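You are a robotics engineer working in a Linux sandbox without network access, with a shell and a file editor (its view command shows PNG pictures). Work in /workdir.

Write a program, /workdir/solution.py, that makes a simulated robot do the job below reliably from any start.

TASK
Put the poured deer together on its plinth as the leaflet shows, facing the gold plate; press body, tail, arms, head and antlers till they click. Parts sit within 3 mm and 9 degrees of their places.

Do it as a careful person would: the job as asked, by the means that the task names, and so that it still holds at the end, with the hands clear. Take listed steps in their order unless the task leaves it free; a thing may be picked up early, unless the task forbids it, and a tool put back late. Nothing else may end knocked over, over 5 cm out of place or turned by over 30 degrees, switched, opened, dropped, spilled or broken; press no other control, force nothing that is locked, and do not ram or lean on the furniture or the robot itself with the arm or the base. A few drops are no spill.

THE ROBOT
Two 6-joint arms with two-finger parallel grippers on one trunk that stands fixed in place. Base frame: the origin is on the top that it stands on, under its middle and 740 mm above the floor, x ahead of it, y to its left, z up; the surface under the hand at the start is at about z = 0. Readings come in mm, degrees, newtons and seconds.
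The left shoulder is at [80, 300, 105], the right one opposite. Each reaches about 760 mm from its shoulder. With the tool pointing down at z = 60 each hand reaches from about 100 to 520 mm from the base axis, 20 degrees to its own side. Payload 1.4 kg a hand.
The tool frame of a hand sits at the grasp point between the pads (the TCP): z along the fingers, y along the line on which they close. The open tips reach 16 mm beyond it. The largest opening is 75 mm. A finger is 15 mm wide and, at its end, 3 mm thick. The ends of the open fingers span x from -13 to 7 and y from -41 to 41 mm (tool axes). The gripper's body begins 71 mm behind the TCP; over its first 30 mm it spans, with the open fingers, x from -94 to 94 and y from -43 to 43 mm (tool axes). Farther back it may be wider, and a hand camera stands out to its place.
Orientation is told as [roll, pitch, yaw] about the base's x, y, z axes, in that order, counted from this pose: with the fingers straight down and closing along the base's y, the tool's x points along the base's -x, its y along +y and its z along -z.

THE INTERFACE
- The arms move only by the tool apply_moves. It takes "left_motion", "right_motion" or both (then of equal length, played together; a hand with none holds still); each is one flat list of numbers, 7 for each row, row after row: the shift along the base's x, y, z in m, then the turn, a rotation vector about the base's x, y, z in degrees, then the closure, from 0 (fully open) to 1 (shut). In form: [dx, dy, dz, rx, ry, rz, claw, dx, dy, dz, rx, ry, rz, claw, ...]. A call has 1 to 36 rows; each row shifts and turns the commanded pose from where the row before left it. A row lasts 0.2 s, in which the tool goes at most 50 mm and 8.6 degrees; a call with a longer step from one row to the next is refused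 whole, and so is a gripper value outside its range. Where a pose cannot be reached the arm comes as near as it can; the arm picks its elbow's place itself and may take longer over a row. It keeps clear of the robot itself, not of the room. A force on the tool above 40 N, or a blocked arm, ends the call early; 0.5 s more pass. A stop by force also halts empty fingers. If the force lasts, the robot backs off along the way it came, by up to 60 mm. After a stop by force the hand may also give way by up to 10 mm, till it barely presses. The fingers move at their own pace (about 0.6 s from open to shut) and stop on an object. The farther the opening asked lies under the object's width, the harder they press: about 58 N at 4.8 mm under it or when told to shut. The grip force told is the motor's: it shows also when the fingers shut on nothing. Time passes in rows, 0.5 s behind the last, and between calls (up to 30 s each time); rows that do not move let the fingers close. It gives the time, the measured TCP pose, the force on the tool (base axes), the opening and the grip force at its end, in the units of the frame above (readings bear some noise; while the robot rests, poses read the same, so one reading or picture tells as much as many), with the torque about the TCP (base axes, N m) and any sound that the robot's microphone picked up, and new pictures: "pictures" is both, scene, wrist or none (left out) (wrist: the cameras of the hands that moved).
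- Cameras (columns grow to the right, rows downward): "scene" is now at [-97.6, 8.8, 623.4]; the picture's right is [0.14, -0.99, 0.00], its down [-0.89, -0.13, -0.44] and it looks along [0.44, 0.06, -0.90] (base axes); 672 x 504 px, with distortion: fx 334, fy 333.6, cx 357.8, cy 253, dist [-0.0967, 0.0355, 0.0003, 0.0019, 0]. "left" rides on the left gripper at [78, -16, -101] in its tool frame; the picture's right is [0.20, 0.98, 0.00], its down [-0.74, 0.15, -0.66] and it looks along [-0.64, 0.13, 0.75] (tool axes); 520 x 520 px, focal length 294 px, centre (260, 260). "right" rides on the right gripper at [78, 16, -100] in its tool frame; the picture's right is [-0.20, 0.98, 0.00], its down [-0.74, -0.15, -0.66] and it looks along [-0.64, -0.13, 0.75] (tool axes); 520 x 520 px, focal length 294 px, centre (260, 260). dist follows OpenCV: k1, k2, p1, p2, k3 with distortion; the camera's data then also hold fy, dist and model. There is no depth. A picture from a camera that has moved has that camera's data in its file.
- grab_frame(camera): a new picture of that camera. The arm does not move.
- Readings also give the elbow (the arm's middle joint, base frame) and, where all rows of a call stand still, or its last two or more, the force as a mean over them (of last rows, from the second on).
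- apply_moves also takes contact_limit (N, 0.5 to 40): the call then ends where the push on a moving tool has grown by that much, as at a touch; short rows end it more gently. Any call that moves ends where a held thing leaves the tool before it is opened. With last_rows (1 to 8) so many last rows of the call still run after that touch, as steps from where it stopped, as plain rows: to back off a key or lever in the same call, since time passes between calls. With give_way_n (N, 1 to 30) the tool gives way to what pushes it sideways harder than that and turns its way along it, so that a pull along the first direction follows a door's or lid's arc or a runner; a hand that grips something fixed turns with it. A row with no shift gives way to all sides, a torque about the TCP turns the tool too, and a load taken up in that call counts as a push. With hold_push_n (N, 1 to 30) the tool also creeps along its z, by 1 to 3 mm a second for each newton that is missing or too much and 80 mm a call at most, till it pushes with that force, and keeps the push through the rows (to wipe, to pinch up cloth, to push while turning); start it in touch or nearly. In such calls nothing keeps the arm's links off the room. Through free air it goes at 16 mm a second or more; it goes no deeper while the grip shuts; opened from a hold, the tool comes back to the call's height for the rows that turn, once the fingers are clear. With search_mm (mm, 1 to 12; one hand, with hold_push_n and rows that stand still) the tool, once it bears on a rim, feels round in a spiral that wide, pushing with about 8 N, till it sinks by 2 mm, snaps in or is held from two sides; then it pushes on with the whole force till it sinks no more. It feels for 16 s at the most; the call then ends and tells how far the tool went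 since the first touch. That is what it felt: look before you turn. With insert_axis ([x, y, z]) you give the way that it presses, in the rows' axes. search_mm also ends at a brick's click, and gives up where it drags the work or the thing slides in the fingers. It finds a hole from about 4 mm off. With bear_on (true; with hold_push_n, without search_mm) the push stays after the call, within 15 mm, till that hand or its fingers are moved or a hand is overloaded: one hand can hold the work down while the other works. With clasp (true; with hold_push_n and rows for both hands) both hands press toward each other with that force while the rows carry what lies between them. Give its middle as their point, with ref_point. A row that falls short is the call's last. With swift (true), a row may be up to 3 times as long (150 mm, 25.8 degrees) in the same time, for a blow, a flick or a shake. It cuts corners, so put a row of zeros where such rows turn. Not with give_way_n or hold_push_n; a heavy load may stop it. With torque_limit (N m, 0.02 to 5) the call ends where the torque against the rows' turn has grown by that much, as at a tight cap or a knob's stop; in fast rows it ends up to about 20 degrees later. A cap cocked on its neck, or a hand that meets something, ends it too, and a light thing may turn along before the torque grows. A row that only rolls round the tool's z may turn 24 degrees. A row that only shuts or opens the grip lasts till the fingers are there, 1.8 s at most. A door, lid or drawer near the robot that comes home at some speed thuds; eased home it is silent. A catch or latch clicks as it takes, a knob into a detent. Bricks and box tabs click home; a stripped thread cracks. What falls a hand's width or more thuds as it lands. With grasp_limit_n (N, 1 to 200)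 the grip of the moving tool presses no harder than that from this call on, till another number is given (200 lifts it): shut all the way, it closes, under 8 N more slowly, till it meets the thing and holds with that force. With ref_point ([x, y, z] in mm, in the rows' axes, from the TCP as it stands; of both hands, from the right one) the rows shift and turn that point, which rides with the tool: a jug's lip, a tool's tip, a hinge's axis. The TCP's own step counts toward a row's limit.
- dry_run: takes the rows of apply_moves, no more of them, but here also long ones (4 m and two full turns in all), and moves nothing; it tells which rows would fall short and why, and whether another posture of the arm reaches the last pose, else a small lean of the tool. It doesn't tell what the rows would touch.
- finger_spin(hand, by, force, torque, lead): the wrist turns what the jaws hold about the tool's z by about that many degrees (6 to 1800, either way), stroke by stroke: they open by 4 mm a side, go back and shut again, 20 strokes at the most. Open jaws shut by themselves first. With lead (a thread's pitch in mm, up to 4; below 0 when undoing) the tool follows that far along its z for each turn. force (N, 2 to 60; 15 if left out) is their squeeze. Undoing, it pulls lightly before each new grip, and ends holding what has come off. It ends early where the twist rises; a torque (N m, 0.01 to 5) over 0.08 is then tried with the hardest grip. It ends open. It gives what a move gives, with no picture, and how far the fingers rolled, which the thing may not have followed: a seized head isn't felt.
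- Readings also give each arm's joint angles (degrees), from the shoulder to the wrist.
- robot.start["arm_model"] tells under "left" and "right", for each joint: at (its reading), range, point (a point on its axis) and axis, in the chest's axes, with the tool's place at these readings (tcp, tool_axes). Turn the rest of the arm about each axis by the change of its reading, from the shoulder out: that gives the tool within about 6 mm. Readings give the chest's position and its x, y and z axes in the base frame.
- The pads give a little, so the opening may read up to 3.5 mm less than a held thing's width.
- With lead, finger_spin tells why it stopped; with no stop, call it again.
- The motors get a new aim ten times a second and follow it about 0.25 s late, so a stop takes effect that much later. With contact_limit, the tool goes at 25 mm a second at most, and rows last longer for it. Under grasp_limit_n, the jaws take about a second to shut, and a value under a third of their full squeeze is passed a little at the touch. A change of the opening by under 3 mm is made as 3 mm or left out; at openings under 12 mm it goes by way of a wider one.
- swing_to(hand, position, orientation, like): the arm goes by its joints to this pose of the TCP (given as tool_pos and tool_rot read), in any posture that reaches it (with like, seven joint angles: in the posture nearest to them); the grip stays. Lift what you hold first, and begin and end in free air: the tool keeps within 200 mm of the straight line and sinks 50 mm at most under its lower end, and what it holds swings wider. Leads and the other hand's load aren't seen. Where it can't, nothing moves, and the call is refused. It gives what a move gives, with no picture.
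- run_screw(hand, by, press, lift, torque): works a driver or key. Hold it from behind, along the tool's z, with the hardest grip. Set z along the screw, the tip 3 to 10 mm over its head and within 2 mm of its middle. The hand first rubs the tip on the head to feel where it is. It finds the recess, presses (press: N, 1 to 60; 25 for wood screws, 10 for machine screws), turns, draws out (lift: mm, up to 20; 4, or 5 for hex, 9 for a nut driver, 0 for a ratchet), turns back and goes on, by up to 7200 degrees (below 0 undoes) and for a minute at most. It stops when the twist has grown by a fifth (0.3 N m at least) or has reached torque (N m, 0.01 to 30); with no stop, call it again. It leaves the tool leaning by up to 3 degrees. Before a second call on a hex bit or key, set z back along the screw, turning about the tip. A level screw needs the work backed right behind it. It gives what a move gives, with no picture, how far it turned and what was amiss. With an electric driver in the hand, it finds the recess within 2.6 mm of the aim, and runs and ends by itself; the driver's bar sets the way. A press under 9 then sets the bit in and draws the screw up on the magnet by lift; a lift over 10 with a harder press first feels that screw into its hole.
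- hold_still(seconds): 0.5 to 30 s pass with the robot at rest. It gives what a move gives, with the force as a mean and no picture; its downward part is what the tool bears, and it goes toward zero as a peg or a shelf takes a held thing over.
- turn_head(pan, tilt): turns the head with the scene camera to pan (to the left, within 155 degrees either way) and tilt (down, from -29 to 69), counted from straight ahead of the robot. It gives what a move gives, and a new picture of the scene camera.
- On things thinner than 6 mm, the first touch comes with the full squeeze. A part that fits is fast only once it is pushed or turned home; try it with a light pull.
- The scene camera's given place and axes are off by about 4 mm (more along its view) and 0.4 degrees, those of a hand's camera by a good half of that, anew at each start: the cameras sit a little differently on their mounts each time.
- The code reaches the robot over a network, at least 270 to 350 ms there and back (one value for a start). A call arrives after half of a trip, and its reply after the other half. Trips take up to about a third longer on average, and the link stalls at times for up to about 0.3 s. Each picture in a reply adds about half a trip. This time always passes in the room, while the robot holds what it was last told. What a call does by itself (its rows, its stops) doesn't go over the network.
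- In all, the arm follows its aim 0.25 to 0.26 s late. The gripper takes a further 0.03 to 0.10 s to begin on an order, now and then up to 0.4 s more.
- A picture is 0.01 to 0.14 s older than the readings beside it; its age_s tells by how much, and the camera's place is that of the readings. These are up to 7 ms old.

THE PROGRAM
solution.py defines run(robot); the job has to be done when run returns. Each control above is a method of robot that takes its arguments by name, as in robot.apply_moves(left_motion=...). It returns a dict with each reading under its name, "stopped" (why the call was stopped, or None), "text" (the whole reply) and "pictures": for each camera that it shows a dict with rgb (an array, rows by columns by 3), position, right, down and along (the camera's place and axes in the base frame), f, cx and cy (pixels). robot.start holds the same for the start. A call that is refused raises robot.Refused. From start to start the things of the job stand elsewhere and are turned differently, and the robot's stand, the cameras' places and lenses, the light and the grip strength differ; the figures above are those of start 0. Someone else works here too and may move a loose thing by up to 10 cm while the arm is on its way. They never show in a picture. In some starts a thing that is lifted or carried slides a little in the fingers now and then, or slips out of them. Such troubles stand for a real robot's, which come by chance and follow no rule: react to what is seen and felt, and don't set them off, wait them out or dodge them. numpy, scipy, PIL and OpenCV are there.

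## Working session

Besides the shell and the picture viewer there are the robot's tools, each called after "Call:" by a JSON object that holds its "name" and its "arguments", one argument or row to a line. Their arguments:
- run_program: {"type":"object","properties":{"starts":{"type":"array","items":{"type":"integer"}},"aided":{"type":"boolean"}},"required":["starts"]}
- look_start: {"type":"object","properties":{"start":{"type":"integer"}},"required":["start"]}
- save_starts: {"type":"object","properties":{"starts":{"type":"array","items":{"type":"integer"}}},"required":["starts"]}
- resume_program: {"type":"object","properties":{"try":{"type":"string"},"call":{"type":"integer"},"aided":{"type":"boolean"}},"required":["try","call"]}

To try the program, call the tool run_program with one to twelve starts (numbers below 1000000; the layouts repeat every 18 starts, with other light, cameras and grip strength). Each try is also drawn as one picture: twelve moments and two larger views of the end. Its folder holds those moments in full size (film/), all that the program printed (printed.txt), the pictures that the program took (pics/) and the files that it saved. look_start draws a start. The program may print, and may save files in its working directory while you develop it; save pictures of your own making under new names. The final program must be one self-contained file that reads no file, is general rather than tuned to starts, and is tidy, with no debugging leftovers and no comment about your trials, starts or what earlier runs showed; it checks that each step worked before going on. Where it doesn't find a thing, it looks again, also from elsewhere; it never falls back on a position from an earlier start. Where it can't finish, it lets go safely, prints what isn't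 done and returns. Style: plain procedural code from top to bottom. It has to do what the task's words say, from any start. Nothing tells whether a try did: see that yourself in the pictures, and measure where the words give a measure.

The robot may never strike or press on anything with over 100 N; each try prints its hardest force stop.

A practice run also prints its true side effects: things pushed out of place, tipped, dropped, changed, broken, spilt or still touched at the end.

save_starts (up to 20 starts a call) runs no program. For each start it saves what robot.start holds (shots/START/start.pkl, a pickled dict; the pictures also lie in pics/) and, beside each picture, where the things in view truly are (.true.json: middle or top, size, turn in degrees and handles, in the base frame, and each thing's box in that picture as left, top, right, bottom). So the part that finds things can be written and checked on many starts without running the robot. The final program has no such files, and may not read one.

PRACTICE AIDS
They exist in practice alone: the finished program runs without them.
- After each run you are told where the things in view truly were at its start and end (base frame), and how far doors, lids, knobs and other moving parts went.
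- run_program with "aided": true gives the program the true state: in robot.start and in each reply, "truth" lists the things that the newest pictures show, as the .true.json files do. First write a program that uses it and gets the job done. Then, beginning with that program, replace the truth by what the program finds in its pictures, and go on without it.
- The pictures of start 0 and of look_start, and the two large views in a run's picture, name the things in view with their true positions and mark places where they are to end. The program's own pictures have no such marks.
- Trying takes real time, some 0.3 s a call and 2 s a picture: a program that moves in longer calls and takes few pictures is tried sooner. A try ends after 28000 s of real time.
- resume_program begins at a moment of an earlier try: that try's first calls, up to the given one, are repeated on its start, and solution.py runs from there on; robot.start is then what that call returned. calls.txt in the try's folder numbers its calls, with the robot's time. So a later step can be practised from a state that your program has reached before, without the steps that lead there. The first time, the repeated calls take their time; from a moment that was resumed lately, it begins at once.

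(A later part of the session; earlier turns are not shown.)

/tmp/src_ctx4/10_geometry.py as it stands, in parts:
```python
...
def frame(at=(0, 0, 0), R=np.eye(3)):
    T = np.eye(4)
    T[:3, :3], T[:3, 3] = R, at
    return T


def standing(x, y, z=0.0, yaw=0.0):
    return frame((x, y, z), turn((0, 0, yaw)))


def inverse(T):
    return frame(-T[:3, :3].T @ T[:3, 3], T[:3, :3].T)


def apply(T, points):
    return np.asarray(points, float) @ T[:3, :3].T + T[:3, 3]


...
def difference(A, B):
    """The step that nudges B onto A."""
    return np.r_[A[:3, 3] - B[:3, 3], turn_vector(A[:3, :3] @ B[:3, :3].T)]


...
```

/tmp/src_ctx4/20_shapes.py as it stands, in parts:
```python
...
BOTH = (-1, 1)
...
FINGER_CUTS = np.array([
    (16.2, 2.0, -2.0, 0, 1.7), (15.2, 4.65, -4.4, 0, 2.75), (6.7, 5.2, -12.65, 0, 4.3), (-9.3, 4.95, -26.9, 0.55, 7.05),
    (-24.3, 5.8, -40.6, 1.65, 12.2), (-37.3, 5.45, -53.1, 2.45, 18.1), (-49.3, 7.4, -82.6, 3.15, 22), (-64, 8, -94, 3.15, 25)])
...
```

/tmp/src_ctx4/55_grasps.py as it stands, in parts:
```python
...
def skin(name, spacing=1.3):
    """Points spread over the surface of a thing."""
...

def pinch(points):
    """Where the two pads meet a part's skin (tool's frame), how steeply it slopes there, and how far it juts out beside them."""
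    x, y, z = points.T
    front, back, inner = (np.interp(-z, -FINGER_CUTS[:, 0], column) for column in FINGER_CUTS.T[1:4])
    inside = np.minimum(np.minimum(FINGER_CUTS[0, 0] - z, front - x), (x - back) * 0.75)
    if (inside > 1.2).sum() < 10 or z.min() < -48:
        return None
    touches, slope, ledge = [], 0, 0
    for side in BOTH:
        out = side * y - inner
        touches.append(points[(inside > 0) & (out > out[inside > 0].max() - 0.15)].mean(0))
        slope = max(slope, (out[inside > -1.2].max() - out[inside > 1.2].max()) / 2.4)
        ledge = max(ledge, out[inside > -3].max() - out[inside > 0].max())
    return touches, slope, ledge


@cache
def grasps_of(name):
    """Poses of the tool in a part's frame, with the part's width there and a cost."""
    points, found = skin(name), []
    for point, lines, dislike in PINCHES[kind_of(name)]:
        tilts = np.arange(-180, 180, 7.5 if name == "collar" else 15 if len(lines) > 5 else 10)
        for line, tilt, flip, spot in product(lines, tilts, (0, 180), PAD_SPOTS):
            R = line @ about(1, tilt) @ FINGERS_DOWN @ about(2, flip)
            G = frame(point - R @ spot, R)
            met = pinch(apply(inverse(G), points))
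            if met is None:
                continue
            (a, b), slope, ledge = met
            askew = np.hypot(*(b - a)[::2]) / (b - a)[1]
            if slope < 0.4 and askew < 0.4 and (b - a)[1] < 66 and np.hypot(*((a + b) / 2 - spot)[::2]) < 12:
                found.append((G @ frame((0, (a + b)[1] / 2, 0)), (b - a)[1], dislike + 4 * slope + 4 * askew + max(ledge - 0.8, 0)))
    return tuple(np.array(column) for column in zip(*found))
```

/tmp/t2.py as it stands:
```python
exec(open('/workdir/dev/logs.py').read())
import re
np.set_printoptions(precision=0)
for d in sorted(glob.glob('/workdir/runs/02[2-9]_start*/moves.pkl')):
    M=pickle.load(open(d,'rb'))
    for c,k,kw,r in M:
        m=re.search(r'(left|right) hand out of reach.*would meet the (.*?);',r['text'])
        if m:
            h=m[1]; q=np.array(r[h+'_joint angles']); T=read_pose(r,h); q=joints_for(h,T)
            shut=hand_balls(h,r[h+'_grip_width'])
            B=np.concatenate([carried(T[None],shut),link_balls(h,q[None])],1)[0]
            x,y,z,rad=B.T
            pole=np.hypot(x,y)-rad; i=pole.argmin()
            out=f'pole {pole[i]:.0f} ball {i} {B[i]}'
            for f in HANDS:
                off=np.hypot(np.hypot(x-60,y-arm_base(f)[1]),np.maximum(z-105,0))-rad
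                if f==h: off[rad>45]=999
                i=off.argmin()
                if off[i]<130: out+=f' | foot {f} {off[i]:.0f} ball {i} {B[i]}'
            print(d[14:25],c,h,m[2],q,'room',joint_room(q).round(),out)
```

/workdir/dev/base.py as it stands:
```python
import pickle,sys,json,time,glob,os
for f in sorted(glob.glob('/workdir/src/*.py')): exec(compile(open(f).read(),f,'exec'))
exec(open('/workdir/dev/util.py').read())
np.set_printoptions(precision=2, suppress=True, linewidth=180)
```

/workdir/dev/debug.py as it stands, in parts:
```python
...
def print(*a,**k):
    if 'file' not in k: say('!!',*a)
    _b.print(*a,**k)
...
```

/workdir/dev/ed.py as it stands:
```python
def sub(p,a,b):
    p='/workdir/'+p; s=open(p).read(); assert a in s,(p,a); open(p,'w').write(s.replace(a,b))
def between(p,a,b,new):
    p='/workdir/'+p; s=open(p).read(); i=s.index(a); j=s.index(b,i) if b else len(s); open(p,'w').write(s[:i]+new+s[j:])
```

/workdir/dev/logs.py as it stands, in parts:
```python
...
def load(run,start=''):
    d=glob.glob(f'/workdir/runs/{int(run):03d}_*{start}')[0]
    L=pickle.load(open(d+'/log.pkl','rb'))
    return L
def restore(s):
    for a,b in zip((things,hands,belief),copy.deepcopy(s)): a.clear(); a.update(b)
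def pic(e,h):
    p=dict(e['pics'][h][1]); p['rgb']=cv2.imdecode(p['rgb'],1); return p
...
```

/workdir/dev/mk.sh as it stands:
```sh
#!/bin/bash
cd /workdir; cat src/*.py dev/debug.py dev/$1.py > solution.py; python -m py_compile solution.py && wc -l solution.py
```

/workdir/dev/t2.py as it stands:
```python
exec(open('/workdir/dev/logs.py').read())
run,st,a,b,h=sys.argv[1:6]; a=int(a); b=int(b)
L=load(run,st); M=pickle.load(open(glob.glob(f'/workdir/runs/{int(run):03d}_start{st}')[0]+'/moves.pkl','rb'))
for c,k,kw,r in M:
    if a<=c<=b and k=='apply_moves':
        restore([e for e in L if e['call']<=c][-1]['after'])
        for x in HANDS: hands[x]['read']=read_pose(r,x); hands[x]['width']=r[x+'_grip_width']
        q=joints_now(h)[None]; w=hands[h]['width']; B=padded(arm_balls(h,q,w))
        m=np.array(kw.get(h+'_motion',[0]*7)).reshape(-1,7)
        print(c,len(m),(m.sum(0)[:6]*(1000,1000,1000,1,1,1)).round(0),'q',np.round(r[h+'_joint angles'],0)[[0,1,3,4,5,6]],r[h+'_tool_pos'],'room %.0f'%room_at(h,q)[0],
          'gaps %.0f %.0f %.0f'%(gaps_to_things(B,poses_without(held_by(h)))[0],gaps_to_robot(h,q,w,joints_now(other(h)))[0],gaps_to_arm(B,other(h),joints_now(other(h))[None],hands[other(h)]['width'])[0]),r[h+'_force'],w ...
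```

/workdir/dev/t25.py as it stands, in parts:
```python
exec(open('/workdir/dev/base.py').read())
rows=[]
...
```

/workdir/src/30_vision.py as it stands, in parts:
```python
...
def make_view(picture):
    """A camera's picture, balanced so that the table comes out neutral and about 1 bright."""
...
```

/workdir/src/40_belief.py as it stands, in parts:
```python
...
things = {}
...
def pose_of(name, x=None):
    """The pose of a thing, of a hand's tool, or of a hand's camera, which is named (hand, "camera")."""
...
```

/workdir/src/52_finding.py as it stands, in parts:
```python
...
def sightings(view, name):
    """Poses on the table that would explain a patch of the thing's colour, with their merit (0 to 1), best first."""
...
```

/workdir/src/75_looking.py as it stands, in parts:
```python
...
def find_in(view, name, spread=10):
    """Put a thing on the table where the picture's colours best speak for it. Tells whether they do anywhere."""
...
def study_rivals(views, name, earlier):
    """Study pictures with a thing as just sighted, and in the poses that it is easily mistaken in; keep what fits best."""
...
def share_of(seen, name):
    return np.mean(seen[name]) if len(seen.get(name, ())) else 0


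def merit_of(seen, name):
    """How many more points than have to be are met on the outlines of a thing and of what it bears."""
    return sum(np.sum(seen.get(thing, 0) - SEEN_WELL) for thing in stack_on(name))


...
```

View /workdir/view/a.png

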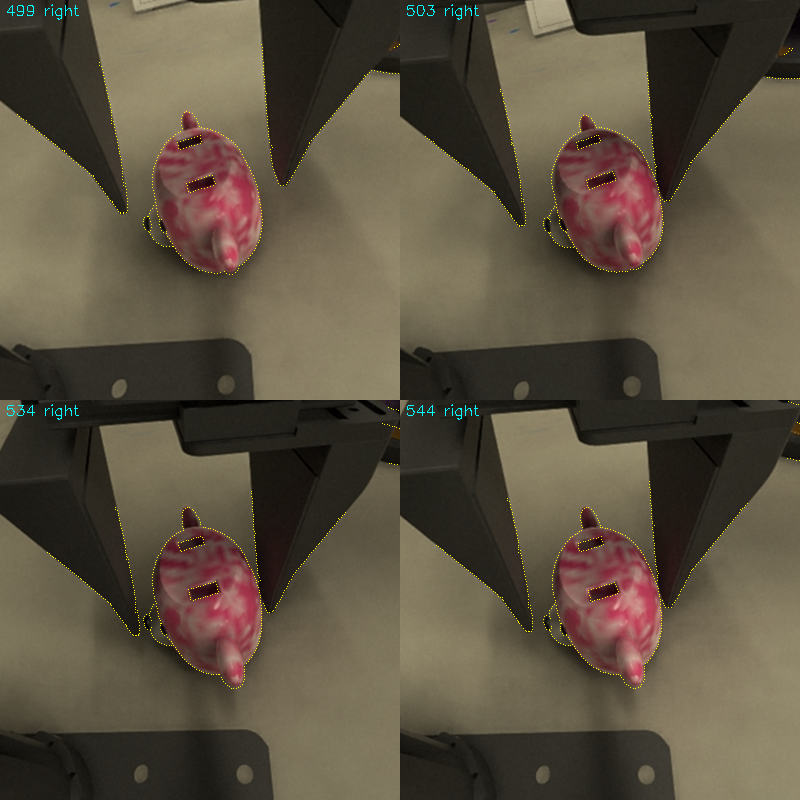

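```bash
cd /workdir; export OMP_NUM_THREADS=1 OPENBLAS_NUM_THREADS=1; grep -h -B8 "grip head" runs/0{28,29,30,31,33}*/out.txt | grep "plan head\|grip head" | sed 's/^\[[0-9]*\] //' | awk '/^plan/{p=$0} /^grip/{print p " || " $0}' | cut -c1-170 | sort -k10 | awk '{$1="";$2=""; print}' | head -70; sed -n 128,171p src/20_shapes.py
```

```text
  left to right 6.5 pad [ 0. 2. 17.] tilt 14 1s || grip head [ 0.4 0.3 0.8 0.2 -0.1 -0.1] 54.1 52.3
  left to right 8.0 pad [ 0. 3. 17.] tilt 15 1s || grip head [ 0.7 0.1 -0.3 0.2 0.1 0.2] 63.2 63.2
  right to left 9.2 pad [ 0. 3. 20.] tilt 46 1s || grip head [-0.4 -0.7 -0.6 -0.3 0.1 0.1] 63.6 63.0
  left to right 6.9 pad [ 0. -2. 16.] tilt 26 1s || grip head [ 0. 0.6 -0.6 -0.1 0.1 0.3] 53.1 49.5
  left to PRESS 0.2 pad [ 0. -3. 14.] tilt 16 0s || grip head [-0.4 -0.2 -0.6 0.1 -0.1 -0.2] 54.1 52.0
  left to right 8.5 pad [ 0. -3. 16.] tilt 26 1s || grip head [ 0.1 0.5 0.1 -0.1 -0.2 0.3] 63.2 63.0
  right to None 13.5 pad [ 0. -3. 22.] tilt 11 11 11s || grip head [ 0.1 0.2 0.2 -0.1 -0. -0.1] 53.0 59.8
  right to None 13.5 pad [ 0. -3. 22.] tilt 11 11 11s || grip head [-0.1 -0.6 -1.3 -0.2 -0.2 0. ] 53.0 60.1
  right to body 6.4 pad [ 1. -3. 22.] tilt 15 15 0s || grip head [-0.4 0.4 0.1 -0. -0. 0.3] 53.0 59.4
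  left to body 0.3 pad [ 0. -4. 20.] tilt 12 11 0s || grip head [-0.3 0.3 -0.4 -0.1 -0.1 0. ] 54.1 52.6
  left to body 4.8 pad [ 0. -4. 20.] tilt 12 12 0s || grip head [ 0.1 0.3 -0.2 -0.2 -0.5 -0.1] 54.1 52.5
  left to body 0.3 pad [ 0. -4. 20.] tilt 12 12 0s || grip head [ 0.2 -0.2 0.1 0.1 -0.1 -0.1] 54.1 52.5
  left to body 0.4 pad [ 1. -4. 20.] tilt 15 15 0s || grip head [ 0.1 -0.1 -1.3 -0. 0.2 0. ] 54.1 52.6
  left to body 0.4 pad [ 1. -4. 20.] tilt 15 15 0s || grip head [-0.1 -0.1 0.1 -0. 0.2 0.2] 54.1 52.7
  left to body 0.4 pad [ 1. -4. 20.] tilt 15 15 0s || grip head [-0.1 -0.2 -0.8 0.1 0. -0.1] 54.1 52.6
  left to body 3.4 pad [ 1. -4. 20.] tilt 23 23 0s || grip head [ 0.4 -0.2 -0.6 -0.1 -0.3 0.2] 54.1 52.1
  left to body 4.5 pad [ 2. -4. 20.] tilt 41 41 0s || grip head [ 0.2 -0.4 0.5 0.1 -0.2 -0.1] 54.2 52.4
  left to body 0.2 pad [ 0. -5. 15.] tilt 10 10 0s || grip head [ 0.2 0.1 -0.6 0.3 0.3 0.1] 53.1 50.7
  left to body 0.2 pad [ 0. -5. 15.] tilt 10 9 0s || grip head [-0.6 -0.1 0.1 -0. 0.1 0.1] 53.1 50.8
  left to body 0.5 pad [ 0. -5. 15.] tilt 19 19 0s || grip head [ 0.4 0.3 0.6 0.2 0. -0.1] 53.1 50.8
  left to body 1.1 pad [ 0. -5. 15.] tilt 19 20 0s || grip head [-0.1 0. 0.3 -0.1 -0. -0.1] 53.1 50.7
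  left to body 0.7 pad [ 0. -5. 15.] tilt 19 20 0s || grip head [-0.6 0.3 0.3 -0.1 0.1 -0. ] 53.1 50.7
  right to body 0.6 pad [ 0. -5. 15.] tilt 20 19 0s || grip head [ 0.1 -0.3 -1. -0. -0. -0.3] 53.1 50.8
  right to body 0.7 pad [ 0. -5. 15.] tilt 20 19 0s || grip head [ 0.5 0.1 0.3 0.3 -0. -0.1] 53.1 50.8
  left to body 0.5 pad [ 0. -5. 15.] tilt 20 19 0s || grip head [-0.2 0.2 -0.6 0.2 0.2 -0.3] 53.1 50.9
  left to body 1.0 pad [ 1. -5. 15.] tilt 29 30 0s || grip head [-0.4 0.1 0.3 -0.1 0. 0. ] 53.2 50.7
  left to body 1.3 pad [ 1. -5. 15.] tilt 30 30 0s || grip head [-0.4 -0.4 -0.1 -0.1 -0.2 0.3] 53.2 51.1
  left to body 0.3 pad [ 0. -5. 15.] tilt 9 9 0s || grip head [-0.1 -0.5 0.2 0.2 -0. -0.3] 53.1 50.7
  left to body 1.0 pad [ 2. -5. 15.] tilt 9 9 0s || grip head [-0.2 -0.2 -0.1 -0.2 -0. 0.2] 53.1 50.8
  left to body 6.2 pad [ 2. -5. 17.] tilt 32 32 0s || grip head [-0.3 0.4 0. -0.1 0.2 0. ] 53.1 49.4
  left to PRESS 0.2 pad [-0. -3. 14.] tilt 16 0s || grip head [-0.3 -0.3 0.1 -0. -0.2 -0.1] 54.1 52.4
  left to None 5.4 pad [-1. -5. 15.] tilt 0 0 2s || grip head [ 0.1 0.2 0.5 0.1 -0.1 0.2] 53.1 51.0
  left to None 5.4 pad [-1. -5. 15.] tilt 0 0 2s || grip head [ 0.2 0.5 -0.4 0.1 -0.1 -0.2] 53.1 50.7
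  left to None 5.4 pad [-1. -5. 15.] tilt 0 0 3s || grip head [ 0.5 0.2 0. 0.1 -0. -0.1] 53.1 50.8
  right to None 5.4 pad [-1. -5. 15.] tilt 1 0 3s || grip head [ 0.3 -0.1 -0. 0.1 0.2 0.3] 53.1 51.1
  left to body 2.2 pad [-0. -5. 15.] tilt 10 9 0s || grip head [ 0.2 -1.4 -0.8 -0.3 -0.1 -0.1] 53.1 50.7
  left to body 1.1 pad [-1. -5. 15.] tilt 30 30 0s || grip head [-0.2 0.4 -0.5 0.3 -0. -0.1] 53.2 50.8
  right to body 1.8 pad [-1. -5. 15.] tilt 39 39 0s || grip head [ 0.3 -0.3 -0.7 0. -0.1 0.1] 53.2 50.7
  right to body 4.3 pad [-2. -5. 15.] tilt 50 50 0s || grip head [ 0.5 0.3 0.1 -0. -0.1 0.1] 53.2 50.7
  left to body 3.6 pad [-0. -5. 15.] tilt 9 9 0s || grip head [-0.2 -0.3 -0.7 0. 0. -0. ] 53.1 50.8
  right to left 6.9 pad [-0. 3. 18.] tilt 45 1s || grip head [ 0.5 -0.2 1.1 0.1 -0.1 0. ] 53.3 50.4
  left to body 0.3 pad [-1. -4. 20.] tilt 15 15 0s || grip head [ 0.1 -0.1 -0.3 -0.1 0.1 -0.2] 54.1 52.7
  left to body 0.7 pad [-1. -4. 20.] tilt 15 15 0s || grip head [-0.2 0.1 0.5 -0.1 -0. 0.1] 54.1 52.5
  left to body 4.4 pad [-2. -4. 20.] tilt 32 32 0s || grip head [-0.2 0.4 0. -0. -0.1 -0. ] 54.1 52.5
  left to None 11.7 pad [-1. -3. 22.] tilt 18 15 1s || grip head [ 0.1 -0.6 0.2 -0.3 -0. 0.2] 53.0 48.6

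def post_poses(name):
    """The poses in which a part with a peg can stand in the rack."""
    return [standing(x, 0, POST_HEIGHT, yaw) for x in POSTS for yaw in ((0, 180) if name == "tail" else (90, -90))]


# ---------------------------------------------------------------- the gripper

# Cuts across a finger, in the tool's frame: z, front x, back x, and inner and outer y counted from the pad.
FINGER_CUTS = np.array([
    (16.2, 2.0, -2.0, 0, 1.7), (15.2, 4.65, -4.4, 0, 2.75), (6.7, 5.2, -12.65, 0, 4.3), (-9.3, 4.95, -26.9, 0.55, 7.05),
    (-24.3, 5.8, -40.6, 1.65, 12.2), (-37.3, 5.45, -53.1, 2.45, 18.1), (-49.3, 7.4, -82.6, 3.15, 22), (-64, 8, -94, 3.15, 25)])
FINGERTIPS = np.array([0, 0, 16, 1.0])


def finger_shape(side):
    cuts = [[(x, side * y, z) for x in (front, back) for y in (inner, outer)] for z, front, back, inner, outer in FINGER_CUTS]
    return make_shape([("black", np.array(a + b)) for a, b in zip(cuts, cuts[1:])])


def finger_balls():
    balls = []
    for z in (14.8, 11, 6.5, 1.5, -4, -10, -17, -25, -34, -45, -56):
        front, back, inner, outer = (np.interp(-z, -FINGER_CUTS[:, 0], column) for column in FINGER_CUTS.T[1:])
        radius = (outer - inner) / 2
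        for x in np.linspace(front - radius, back + radius, min(6, int((front - back) / 4.5) + 1)):
            balls.append((x, inner + radius, z, radius))
    return np.array(balls)


FINGERS = {side: finger_shape(side) for side in BOTH}
PALM = make_shape([(None, block((-54, 52, 46), (-100, 52, 46), at=(-44, 0)))])
FINGER_BALLS = finger_balls()
ON_FINGERS = 2 * len(FINGER_BALLS)
WRIST = make_shape([(None, block((-58, 54, 48), (-86, 54, 48), at=(-44, 0))), (None, loft((-86, 48), (-215, 48), at=(-44, 0), n=12)),
                    (None, block((-88, 55, 36), (-135, 55, 36), at=(50, 0)))])


def hand_balls(hand, width):
    """Balls (x, y, z, radius) that fill the gripper and its camera, in the tool's frame."""
    fingers = [(FINGER_BALLS + (0, width / 2, 0, 0)) * (1, side, 1, 1) for side in BOTH]
    palm = [(x, y, -70, 16) for x in (-82, -56, -30, -5) for y in (-33, -11, 11, 33)]
    camera = [(x, -SIDE[hand] * (x + 44) / 7.6, x / 5 - 126, radius) for x, radius in ((12, 9), (32, 9), (52, 9), (83, 18))]
    return np.vstack([*fingers, palm, camera, [(-44, 0, z, 42) for z in (-105, -135, -166)]])
```

```bash
cd /workdir; export OMP_NUM_THREADS=1 OPENBLAS_NUM_THREADS=1; cat > dev/t28.py <<'E'
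exec(open('/workdir/dev/base.py').read())
for name in sys.argv[1:]:
    name=name.replace('_',' ')
    G,W,D=grasps_of(name); P=skin(name); rows={}
    for g,w,d in zip(G,W,D):
        if g[2,2]>-0.8: continue
        x,y,z=apply(inverse(g),P).T
        front, back, inner = (np.interp(-z, -FINGER_CUTS[:, 0], column) for column in FINGER_CUTS.T[1:4])
        inside = np.minimum(np.minimum(FINGER_CUTS[0, 0] - z, front - x), (x - back) * 0.75)
        loss=max((s*y-inner)[inside>0].max()-(s*y-inner)[(inside>0)&(z<11.7)].max() if ((inside>0)&(z<11.7)).any() else 9 for s in BOTH)
        key=(int(round(apply(g,(-1,0,9))[2])),int(round(np.degrees(np.arcsin(abs(g[2,1]))))),int(round(w)))
        rows.setdefault(key,[]).append((d,loss))
    print(name)
    for k,v in sorted(rows.items()): v=np.array(v); print('  ',k,len(v),'cost',v[:,0].min().round(1),'loss',np.median(v[:,1]).round(1))
E
python dev/t28.py head body tail collar gold_antler
```

```text
head
   (14, 12, 54) 8 cost 0.1 loss 0.0
   (15, 0, 53) 10 cost 0.1 loss 0.0
   (15, 12, 54) 6 cost 0.1 loss 0.0
   (16, 0, 53) 4 cost 0.1 loss 0.0
   (16, 12, 53) 12 cost 0.3 loss 0.0
   (17, 12, 53) 2 cost 0.3 loss 0.0
   (20, 12, 54) 14 cost 0.1 loss 0.0
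   (21, 0, 53) 14 cost 0.3 loss 0.0
   (21, 12, 53) 4 cost 0.6 loss 4.0
   (22, 12, 53) 10 cost 0.8 loss 5.3
body
   (27, 0, 51) 10 cost 0.8 loss 0.2
   (28, 0, 51) 4 cost 0.7 loss 0.1
   (33, 0, 50) 14 cost 0.8 loss 0.8
   (52, 0, 45) 4 cost 0.7 loss 7.1
   (52, 0, 46) 10 cost 0.6 loss 0.8
   (52, 0, 47) 10 cost 0.9 loss 0.9
   (52, 0, 50) 15 cost 1.4 loss 2.2
   (52, 0, 54) 5 cost 1.3 loss 1.9
   (52, 0, 55) 11 cost 1.7 loss 2.7
   (52, 0, 59) 1 cost 1.8 loss 1.2
   (52, 0, 60) 15 cost 1.2 loss 2.3
   (52, 0, 63) 4 cost 1.1 loss 1.1
   (52, 0, 64) 12 cost 1.0 loss 1.1
   (52, 0, 65) 6 cost 0.7 loss 0.9
   (52, 0, 66) 2 cost 0.4 loss 0.8
   (53, 0, 45) 2 cost 0.5 loss 0.2
   (53, 0, 46) 4 cost 1.1 loss 0.7
   (53, 0, 50) 4 cost 1.8 loss 1.2
   (53, 0, 60) 4 cost 1.6 loss 1.3
   (53, 0, 63) 4 cost 1.2 loss 0.9
   (53, 0, 65) 2 cost 0.8 loss 0.4
   (58, 0, 18) 72 cost 12.7 loss 0.0
tail
   (8, 0, 16) 24 cost 0.1 loss 0.0
   (8, 0, 17) 32 cost 0.3 loss 0.0
   (8, 0, 18) 40 cost 0.1 loss 0.0
   (8, 20, 19) 24 cost 1.6 loss 0.0
   (9, 0, 16) 6 cost 0.1 loss 0.0
   (9, 0, 17) 8 cost 0.3 loss 0.0
   (9, 0, 18) 10 cost 0.1 loss 0.0
   (9, 20, 19) 4 cost 1.6 loss 0.0
   (13, 20, 19) 16 cost 1.6 loss 0.8
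   (14, 0, 16) 30 cost 0.1 loss 0.2
   (14, 0, 17) 40 cost 0.3 loss 0.2
   (14, 0, 18) 50 cost 0.1 loss 0.3
   (14, 20, 19) 12 cost 1.6 loss 0.8
collar
   (4, 0, 31) 86 cost 0.0 loss 0.0
   (4, 0, 34) 1 cost 3.1 loss 0.0
   (4, 0, 35) 1 cost 2.0 loss 0.0
   (4, 0, 37) 4 cost 2.0 loss 0.0
   (4, 0, 38) 12 cost 1.0 loss 0.0
   (4, 0, 40) 42 cost 0.2 loss 0.0
   (5, 0, 31) 22 cost 0.0 loss 0.0
   (5, 0, 35) 2 cost 1.6 loss 0.0
   (5, 0, 38) 6 cost 1.0 loss 0.0
   (5, 0, 40) 12 cost 0.2 loss 0.0
   (10, 0, 31) 118 cost 0.0 loss 0.0
   (10, 0, 34) 2 cost 3.1 loss 0.0
   (10, 0, 35) 1 cost 2.0 loss 0.0
   (10, 0, 38) 6 cost 1.0 loss 0.0
   (10, 0, 40) 54 cost 0.3 loss 0.3
gold antler
   (-8, 0, 14) 10 cost 1.7 loss 0.0
   (-7, 0, 14) 4 cost 1.7 loss 0.0
   (-2, 0, 14) 14 cost 1.7 loss 0.0
   (4, 0, 14) 13 cost 0.7 loss 0.0
   (5, 0, 14) 16 cost 0.6 loss 0.0
   (10, 0, 14) 26 cost 0.6 loss 0.0
   (14, 0, 14) 7 cost 0.3 loss 3.1
   (20, 0, 8) 22 cost 0.3 loss 0.0
   (21, 0, 8) 6 cost 2.1 loss 0.0
   (26, 0, 8) 14 cost 2.2 loss 0.1
   (28, 0, 8) 10 cost 1.3 loss 0.0
   (29, 0, 8) 4 cost 1.2 loss 0.0
   (34, 0, 8) 14 cost 1.3 loss 0.0
```

```bash
cd /workdir; export OMP_NUM_THREADS=1 OPENBLAS_NUM_THREADS=1; python - <<'E'
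exec(open('/workdir/dev/ed.py').read())
between('src/55_grasps.py','def pinch(','@cache\ndef grasps_of','''def pinch(points):
    """Where the two pads meet a part's skin (tool's frame), how steeply it slopes there, and how little the hand may be off.

    The last is a cost for a part that juts out beside the pads, or falls away just behind the fingers' tips.
    """
    x, y, z = points.T
    front, back, inner = (np.interp(-z, -FINGER_CUTS[:, 0], column) for column in FINGER_CUTS.T[1:4])
    inside = np.minimum(np.minimum(FINGER_CUTS[0, 0] - z, front - x), (x - back) * 0.75)
    if (inside > 1.2).sum() < 10 or z.min() < -48:
        return None
    touches, slope, ledge, brink = [], 0, 0, 0
    for side in BOTH:
        out = side * y - inner
        widest = out[inside > 0].max()
        touches.append(points[(inside > 0) & (out > widest - 0.15)].mean(0))
        slope = max(slope, (out[inside > -1.2].max() - out[inside > 1.2].max()) / 2.4)
        ledge = max(ledge, out[inside > -3].max() - widest)
        brink = max(brink, widest - out[(inside > 0) & (z < 11.7)].max(initial=-np.inf))
    return touches, slope, max(ledge - 0.8, 0) + np.clip(brink - 1.5, 0, 3)


''')
sub('src/55_grasps.py','(a, b), slope, ledge = met','(a, b), slope, risk = met')
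sub('src/55_grasps.py','4 * askew + max(ledge - 0.8, 0)))','4 * askew + risk))')
E
python dev/t28.py head orange_arm first_leg | head -60; grep -n "orange arm" -A0 runs/033_start125/out.txt | cut -c1-200
```

```text
head
   (14, 12, 54) 8 cost 0.1 loss 0.0
   (15, 0, 53) 10 cost 0.1 loss 0.0
   (15, 12, 54) 6 cost 0.1 loss 0.0
   (16, 0, 53) 4 cost 0.1 loss 0.0
   (16, 12, 53) 12 cost 0.3 loss 0.0
   (17, 12, 53) 2 cost 0.3 loss 0.0
   (20, 12, 54) 14 cost 0.1 loss 0.0
   (21, 0, 53) 14 cost 0.3 loss 0.0
   (21, 12, 53) 4 cost 3.2 loss 4.0
   (22, 12, 53) 10 cost 3.8 loss 5.3
orange arm
   (-19, 12, 17) 2 cost 2.5 loss 0.0
   (-16, 0, 19) 8 cost 1.1 loss 0.0
   (-15, 0, 19) 4 cost 1.1 loss 0.0
   (-14, 12, 17) 2 cost 1.4 loss 0.0
   (-10, 0, 19) 10 cost 1.0 loss 0.0
   (2, 0, 20) 24 cost 0.1 loss 0.0
   (3, 0, 20) 18 cost 0.1 loss 0.0
   (8, 0, 20) 42 cost 0.3 loss 1.4
first leg
   (17, 0, 30) 96 cost 0.1 loss 0.2
   (18, 0, 30) 24 cost 0.2 loss 0.1
   (23, 0, 30) 120 cost 0.2 loss 0.2
10:[18] seek orange arm
--
176:[316] plan_shove orange arm ('left', array([-49.8, -41.8,   0. ]), np.float64(0.9))
--
180:[332] shoved orange arm [218.2 -73.4   9.3] [ 171.1 -113.5    9.8] None
181:[332] !! orange arm: the orange arm had to be pushed to where it can be taken hold of
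--
183:[340] seek orange arm
184:[342] clue orange arm [ 204.5 -115.8   10.1] scene
185:[348]   again orange arm [0.97, 0.92, 0.94] up [-0.2, 0.97, -0.11] moved [ 0.7  0.1 -1.1 -2.   4.  -0.5]
186:[348]   again orange arm [0.97, 0.91, 0.93] up [-0.21, 0.97, -0.12] moved [ -0.6  -0.3  -3.1   6.3 -20.1  -0. ]
187:[348]   again orange arm [0.75, 0.51, 0.35] up [0.76, 0.25, 0.59] moved [ 1.5  1.   0.5  2.2 -3.1  3.1]
188:[348]   again orange arm [0.63, 0.47, 0.35] up [0.78, 0.1, 0.62] moved [-1.1 -0.5 -0.2 -6.1 17.7 -1.7]
189:[348]   again orange arm [0.49, 0.35, 0.35] up [-0.31, -0.83, -0.47] moved [ 2.2 -0.5  1.7 -8.9 11.5 -5.5]
--
191:[348] FALLEN orange arm True [ 208.1 -104.2   10.2] up [-0.2, 0.97, -0.11] tilt 96 low -0.3 None truth [([216.0, -112.0, 10.0], 97, 53.0)] 29s
192:[348] plan orange arm right to left 11.2 pad [ 21.   3. -18.] tilt 7  2s
--
196:[359] grip orange arm [-0.4  0.5 -0.2 -0.  -0.  -0. ] 17.1 14.6
--
198:[361] plan orange arm right to left 10.0 pad [ 21.   2. -17.] tilt 7  1s
--
202:[374] grip orange arm [ 0.4 -0.1  0.2  0.3  0.1  0.3] 19.7 17.9
--
204:[377] plan orange arm left to body 4.3 pad [ 5. -0.  8.] tilt 54 20 0s
--
212:[395] left orange arm on body [ 0.4  0.2  2.  -0.4  1.  -1.4]
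213:[395] plan orange arm left to PRESS 8.6 pad [ 4. -0.  7.] tilt 49  0s
--
217:[407] grip orange arm [-0.  -0.2 -1.   0.   0.1 -0.1] 19.9 18.5
--
225:[414] held orange arm 0.00 moved [0. 0. 0. 0. 0. 0.]
--
227:[417] left orange arm on body [ 1.   0.1  1.9 -0.2  1.  -1.2]
228:[417] !! orange arm: the orange arm does not click
--
231:[427] plan orange arm left to PRESS 7.3 pad [ 4. -0.  7.] tilt 48  0s
--
235:[441] grip orange arm [-0.5  0.3 -1.1  0.1 -0.  -0.1] 19.9 18.2
--
243:[448] held orange arm 0.00 moved [0. 0. 0. 0. 0. 0.]
--
245:[451] left orange arm on body [ 1.1 -0.1  2.6  1.   1.5 -1.3]
246:[451] !! orange arm: the orange arm does not click
--
249:[460] plan orange arm left to PRESS 7.0 pad [6. 0. 8.] tilt 7  0s
--
252:[470] grip orange arm [-0.5 -0.2 -0.6 -0.   0.1 -0. ] 19.8 17.6
--
260:[478] left orange arm on body [-0.2 -0.   0.1 -0.2 -0.2 -1.2]
```

```bash
cd /workdir; export OMP_NUM_THREADS=1 OPENBLAS_NUM_THREADS=1; sed -n 213,260p runs/033_start125/out.txt | cut -c1-200; python dev/t2.py 33 125 406 414 left
```

```text
[395] plan orange arm left to PRESS 8.6 pad [ 4. -0.  7.] tilt 49  0s
[399] look l file:86 orar:75 body:92 left:85 plin:100 tail:97
[401] look l body:84 left:87 tail:70 plin:100
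[404] look l file:92 orar:62 body:75 left:85 tail:80 plin:100
[407] grip orange arm [-0.  -0.2 -1.   0.   0.1 -0.1] 19.9 18.5
[408]   lean 12 F [0.9, -0.1, 10.7] w 18.5 drift [ 0.2 -0.2 -0.1] moved [ 0.4  2.8 -3.3  1.2  0.6  0.6]
[409]   lean 17 F [-1.4, 0.1, 16.4] w 17.9 drift [-1.2 -1.6 -0. ] moved [-0.9  2.6 -4.7  1.6  1.2  0.7]
[410]   lean 22 F [-0.1, -0.8, 21.5] w 17.9 drift [-2.7 -1.7 -1.4] moved [-2.3  3.9 -7.5  2.   1.5  0.7]
[411]   lean 27 F [-0.5, -0.9, 25.8] w 17.9 drift [-2.7 -2.2 -3.6] moved [ -2.3   4.6 -12.3   2.9   1.7   1. ]
[412]   lean 29 F [-1.8, -1.3, 30.5] w 17.9 drift [-2.5 -2.3  0.1] moved [ -2.2   5.1 -12.9   3.    1.7   1.1]
[413]   lean 2 F [-2.6, 1.0, 2.4] w 17.9 drift [ 0.4 -0.1  4.4] moved [ 0.4  0.4 -1.1  0.2  0.1  0.2]
[414] look l file:94 body:77 tail:82 plin:100
[414] held orange arm 0.00 moved [0. 0. 0. 0. 0. 0.]
[417] look l body:89 left:82 plin:99 file:90 tail:94 coll:100
[417] left orange arm on body [ 1.   0.1  1.9 -0.2  1.  -1.2]
[417] !! orange arm: the orange arm does not click
[425] look l sele:84 orar:82 tail:100 left:95 plin:65 body:92 coll:100 file:85
[427] look l left:92 body:91 orar:98 plin:100 sele:86
[427] plan orange arm left to PRESS 7.3 pad [ 4. -0.  7.] tilt 48  0s
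[430] look l file:67 orar:83 body:89 left:83 plin:100 tail:97
[432] look l file:64 body:85 left:83 tail:80 plin:100
[436] look l plin:100 orar:67 body:83 left:82 tail:82
[441] grip orange arm [-0.5  0.3 -1.1  0.1 -0.  -0.1] 19.9 18.2
[442]   lean 12 F [1.2, -0.1, 12.0] w 17.9 drift [-0.1 -0.5 -1.4] moved [-0.2  2.3 -4.4  0.9 -0.5  0.2]
[443]   lean 17 F [-1.6, -0.4, 16.2] w 17.9 drift [-0.8 -0.4 -0.1] moved [-0.8  3.6 -5.8  1.3  0.2  0.5]
[444]   lean 22 F [-1.8, 0.0, 21.2] w 17.9 drift [-2.  -0.8 -1.4] moved [-2.   4.3 -8.5  1.9  0.6  0.5]
[445]   lean 27 F [0.1, -2.4, 24.3] w 17.9 drift [-2.6 -1.3 -3.4] moved [ -2.5   5.  -13.2   2.5   1.1   0.6]
[446]   lean 30 F [-2.6, -2.0, 28.8] w 17.9 drift [-2.7 -1.5 -1.2] moved [ -2.7   5.6 -14.3   2.9   1.1   1. ]
[447]   lean 2 F [1.1, 0.1, 2.8] w 17.9 drift [ 0.2 -0.7  3.9] moved [ 0.  -0.2 -2.1 -0.3 -0.9 -0.1]
[448] look l file:76 body:79 tail:86 plin:100
[448] held orange arm 0.00 moved [0. 0. 0. 0. 0. 0.]
[451] look l body:88 left:84 plin:98 file:94 coll:100 tail:94
[451] left orange arm on body [ 1.1 -0.1  2.6  1.   1.5 -1.3]
[451] !! orange arm: the orange arm does not click
[458] look l sele:89 orar:82 tail:100 left:95 plin:65 body:93 coll:100 file:85
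[460] look l left:93 body:89 orar:96 plin:98 sele:80
[460] plan orange arm left to PRESS 7.0 pad [6. 0. 8.] tilt 7  0s
[463] look l tail:100 left:80 plin:94 body:91 orar:97 coll:98
[467] look l tail:100 plin:94 left:73 orar:100 body:99 coll:97
[470] grip orange arm [-0.5 -0.2 -0.6 -0.   0.1 -0. ] 19.8 17.6
[471]   lean 12 F [-0.6, 0.1, 11.0] w 17.4 drift [-1.  -0.5 -0.2] moved [-0.6  1.6 -2.5  0.9  0.2  0.2]
[472]   lean 17 F [-0.2, -1.0, 17.0] w 17.4 drift [-0.7 -0.3 -0.3] moved [-0.3  2.8 -3.8  1.  -0.1  0.3]
[473]   ~ heard: snap
[473]   lean 22 F [-2.7, 0.8, 20.5] w 17.4 drift [-1.4 -0.7 -0.6] moved [-0.8  3.2 -5.3  1.6  0.5  0.3]
[474]   lean 2 F [-0.8, 0.3, 2.4] w 17.4 drift [ 0.2  0.7 -0.1] moved [ 0.1  1.  -1.5  0.3 -0.3 -0. ]
[475] look l tail:100 plin:95 left:68 body:89 orar:99 coll:98
[478] look l left:80 plin:97 body:93 orar:100 coll:98 tail:100
[478] left orange arm on body [-0.2 -0.   0.1 -0.2 -0.2 -1.2]
406 1 [ 1. -1.  2.  0. -0. -0.] q [  6.  12. 101.  43.  43. -53.] [433.7, 160.7, 115.9] room 22 gaps 2 186 395 [-0.9, 0.2, -1.5] 26.6
407 1 [0. 0. 0. 0. 0. 0.] q [  6.  12. 100.  43.  43. -53.] [434.2, 160.6, 116.4] room 22 gaps -1 186 395 [-0.2, -0.8, 0.9] 18.5
408 5 [-25.  22. -49.   8.  10.   2.] q [  6.  13. 100.  44.  44. -53.] [434.6, 163.3, 113.0] room 23 gaps -3 186 395 [0.9, -0.1, 10.7] 18.5
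409 5 [-13.  10. -18.   4.   4.   1.] q [  7.  13. 100.  44.  45. -53.] [433.3, 163.1, 111.6] room 23 gaps -3 186 395 [-1.4, 0.1, 16.4] 17.9
410 5 [-14.  10. -16.   4.   4.   0.] q [  7.  13. 101.  44.  45. -53.] [431.9, 164.3, 108.8] room 24 gaps -6 186 395 [-0.1, -0.8, 21.5] 17.9
411 5 [-15.  11. -15.   4.   4.   0.] q [  7.  13. 101.  44.  46. -53.] [431.9, 165.0, 103.9] room 25 gaps -8 187 395 [-0.5, -0.9, 25.8] 17.9
412 5 [ -8.   5. -10.   2.   2.  -0.] q [  7.  13. 101.  44.  46. -53.] [432.0, 165.5, 103.3] room 25 gaps -8 187 395 [-1.8, -1.3, 30.5] 17.9
413 10 [ 71. -55.  94. -19. -22.  -2.] q [  6.  12. 101.  43.  44. -53.] [434.6, 161.0, 115.3] room 22 gaps -1 186 395 [-2.6, 1.0, 2.4] 17.9
414 1 [0. 0. 0. 0. 0. 0.] q [  6.  12. 101.  43.  44. -53.] [434.2, 160.3, 115.4] room 22 gaps 1 186 395 [-0.8, -0.1, 3.2] 17.9
```

```bash
cd /workdir; export OMP_NUM_THREADS=1 OPENBLAS_NUM_THREADS=1; cat > dev/t29.py <<'E'
exec(open('/workdir/dev/logs.py').read())
L=load(sys.argv[1],'start'+sys.argv[2])
for c in map(int,sys.argv[3:]):
    e=[e for e in L if e['call']==c][0]; restore(e['after']); h=list(e['pics'])[0]
    true=pose_of('plinth')
    things['plinth']['pose']=frame((35,-20,0))@true@standing(0,0,0,8)
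    view={**make_view(pic(e,h)),'pose':pose_of((h,'camera')),'hand':h}
    before=pose_of('plinth'); t=time.time()
    print(c,[(round(m,2),p[:2,3].round()) for m,p in sightings(view,'plinth')],find_in(view,'plinth'),difference(pose_of('plinth'),true))
    seen=study_rivals({h:view},'plinth',before)
    print('   merit',merit_of(seen,'plinth'),{k:round(float(share_of(seen,k)),2) for k in seen},difference(pose_of('plinth'),true),time.time()-t)
E
python dev/t29.py 33 136 470 472 474 549; python dev/t29.py 33 130 478 480 561 563; python dev/t29.py 33 125 425 427
```

```text
470 [(np.float64(0.66), array([203.,  65.]))] True [-2.21 14.12 -0.07  0.    0.01  8.  ]
   merit 163.79999999999995 {'tail': 0.0, 'left': 0.81, 'plinth': 0.94, 'body': 0.86, 'orange arm': 0.99, 'green arm': 0.96, 'second leg': 0.81, 'first leg': 0.77} [-0.05 -0.05 -0.07 -0.01  0.01  0.16] 5.366318225860596
472 [(np.float64(0.63), array([192.,  55.])), (np.float64(0.4), array([788., 422.]))] True [-12.08   3.83  -0.07   0.     0.01   8.  ]
   merit 152.79999999999995 {'first leg': 0.0, 'green arm': 0.0, 'left': 0.96, 'plinth': 0.94, 'body': 0.87, 'orange arm': 0.96, 'collar': 0.96, 'second leg': 1.0, 'tail': 0.88} [ 0.04  0.03 -0.07 -0.    0.01 -0.01] 7.294243097305298
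474 [(np.float64(0.62), array([190.,  59.]))] True [-13.9    6.12  -0.     0.     0.     8.  ]
   merit 125.99999999999999 {'first leg': 0.0, 'left': 0.96, 'plinth': 0.8, 'body': 0.81, 'orange arm': 0.84, 'collar': 0.96, 'second leg': 0.95, 'green arm': 0.92, 'tail': 0.92} [-0.06  0.05 -0.01 -0.03  0.01 -0.03] 4.054758310317993
549 [(np.float64(0.61), array([190.,  58.]))] True [-13.52   5.69  -0.    -0.     0.     8.  ]
   merit 139.99999999999997 {'first leg': 0.0, 'left': 0.96, 'plinth': 0.83, 'body': 0.88, 'orange arm': 0.83, 'collar': 0.94, 'second leg': 0.93, 'green arm': 0.97, 'tail': 0.91} [-0.01  0.01 -0.01 -0.01 -0.01  0.07] 4.667494297027588
478 [(np.float64(0.61), array([290.,  72.]))] True [-5.32  7.2  -0.1   0.02  0.01  8.  ]
   merit 189.39999999999995 {'head': 0.0, 'tail': 0.0, 'left': 0.88, 'plinth': 0.96, 'body': 0.79, 'orange arm': 0.96, 'collar': 0.98, 'green arm': 0.97, 'second leg': 0.92, 'first leg': 0.89} [ 0.05 -0.04 -0.1  -0.02 -0.02 -0.02] 4.191178560256958
480 [(np.float64(0.35), array([279.,  66.]))] True [-16.96   0.11  -0.1    0.02   0.01   8.  ]
   merit 168.19999999999996 {'first leg': 0.0, 'green arm': 0.0, 'gold antler': 0.0, 'blue antler': 0.0, 'left': 0.89, 'plinth': 0.98, 'body': 0.83, 'orange arm': 0.96, 'second leg': 0.98, 'collar': 0.94, 'tail': 0.92, 'rack': 0.99} [-0.12  0.11 -0.1   0.02  0.01 -0.01] 3.7258737087249756
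561 [(np.float64(0.61), array([289.,  73.]))] True [-5.73  7.62 -0.1   0.02  0.01  8.  ]
   merit 193.19999999999996 {'head': 0.0, 'tail': 0.0, 'left': 0.92, 'plinth': 0.95, 'body': 0.85, 'orange arm': 0.98, 'collar': 0.94, 'second leg': 0.94, 'green arm': 0.98, 'first leg': 0.89} [ 0.04 -0.05 -0.1  -0.02 -0.02 -0.01] 4.589354515075684
563 [(np.float64(0.35), array([279.,  66.]))] True [-16.6    0.05  -0.1    0.02   0.01   8.  ]
   merit 178.59999999999997 {'head': 0.0, 'first leg': 0.0, 'green arm': 0.0, 'gold antler': 0.0, 'blue antler': 0.0, 'left': 0.88, 'plinth': 0.99, 'body': 0.89, 'orange arm': 0.98, 'collar': 0.9, 'second leg': 0.98, 'tail': 0.96, 'rack': 0.99} [-0.1   0.09 -0.1   0.02  0.01 -0.02] 4.1558592319488525
425 [(np.float64(0.46), array([416., 205.])), (np.float64(0.11), array([ 762., -455.]))] True [-3.17 19.38 -0.15  0.02  0.01  8.  ]
   merit 156.2 {'head': 0.0, 'second leg': 0.89, 'orange arm': 0.82, 'green arm': 0.0, 'tail': 1.0, 'left': 0.95, 'plinth': 1.0, 'body': 0.94, 'collar': 1.0, 'first leg': 0.91} [ 0.04  0.14 -0.15  0.03  0.01  0.06] 4.780538558959961
427 [(np.float64(0.09), array([ 783., -369.]))] False [ 35.   -20.     0.     0.02   0.01   8.  ]
   merit -2.4 {'head': 0.0, 'second leg': 0.0, 'collar': 0.0, 'orange arm': 0.0, 'green arm': 0.0, 'left': 0.94} [ 35.   -20.     0.     0.07   0.05  28.  ] 11.479501962661743
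```

```bash
cd /workdir; dev/mk.sh drop
```

```text
2962 solution.py
```

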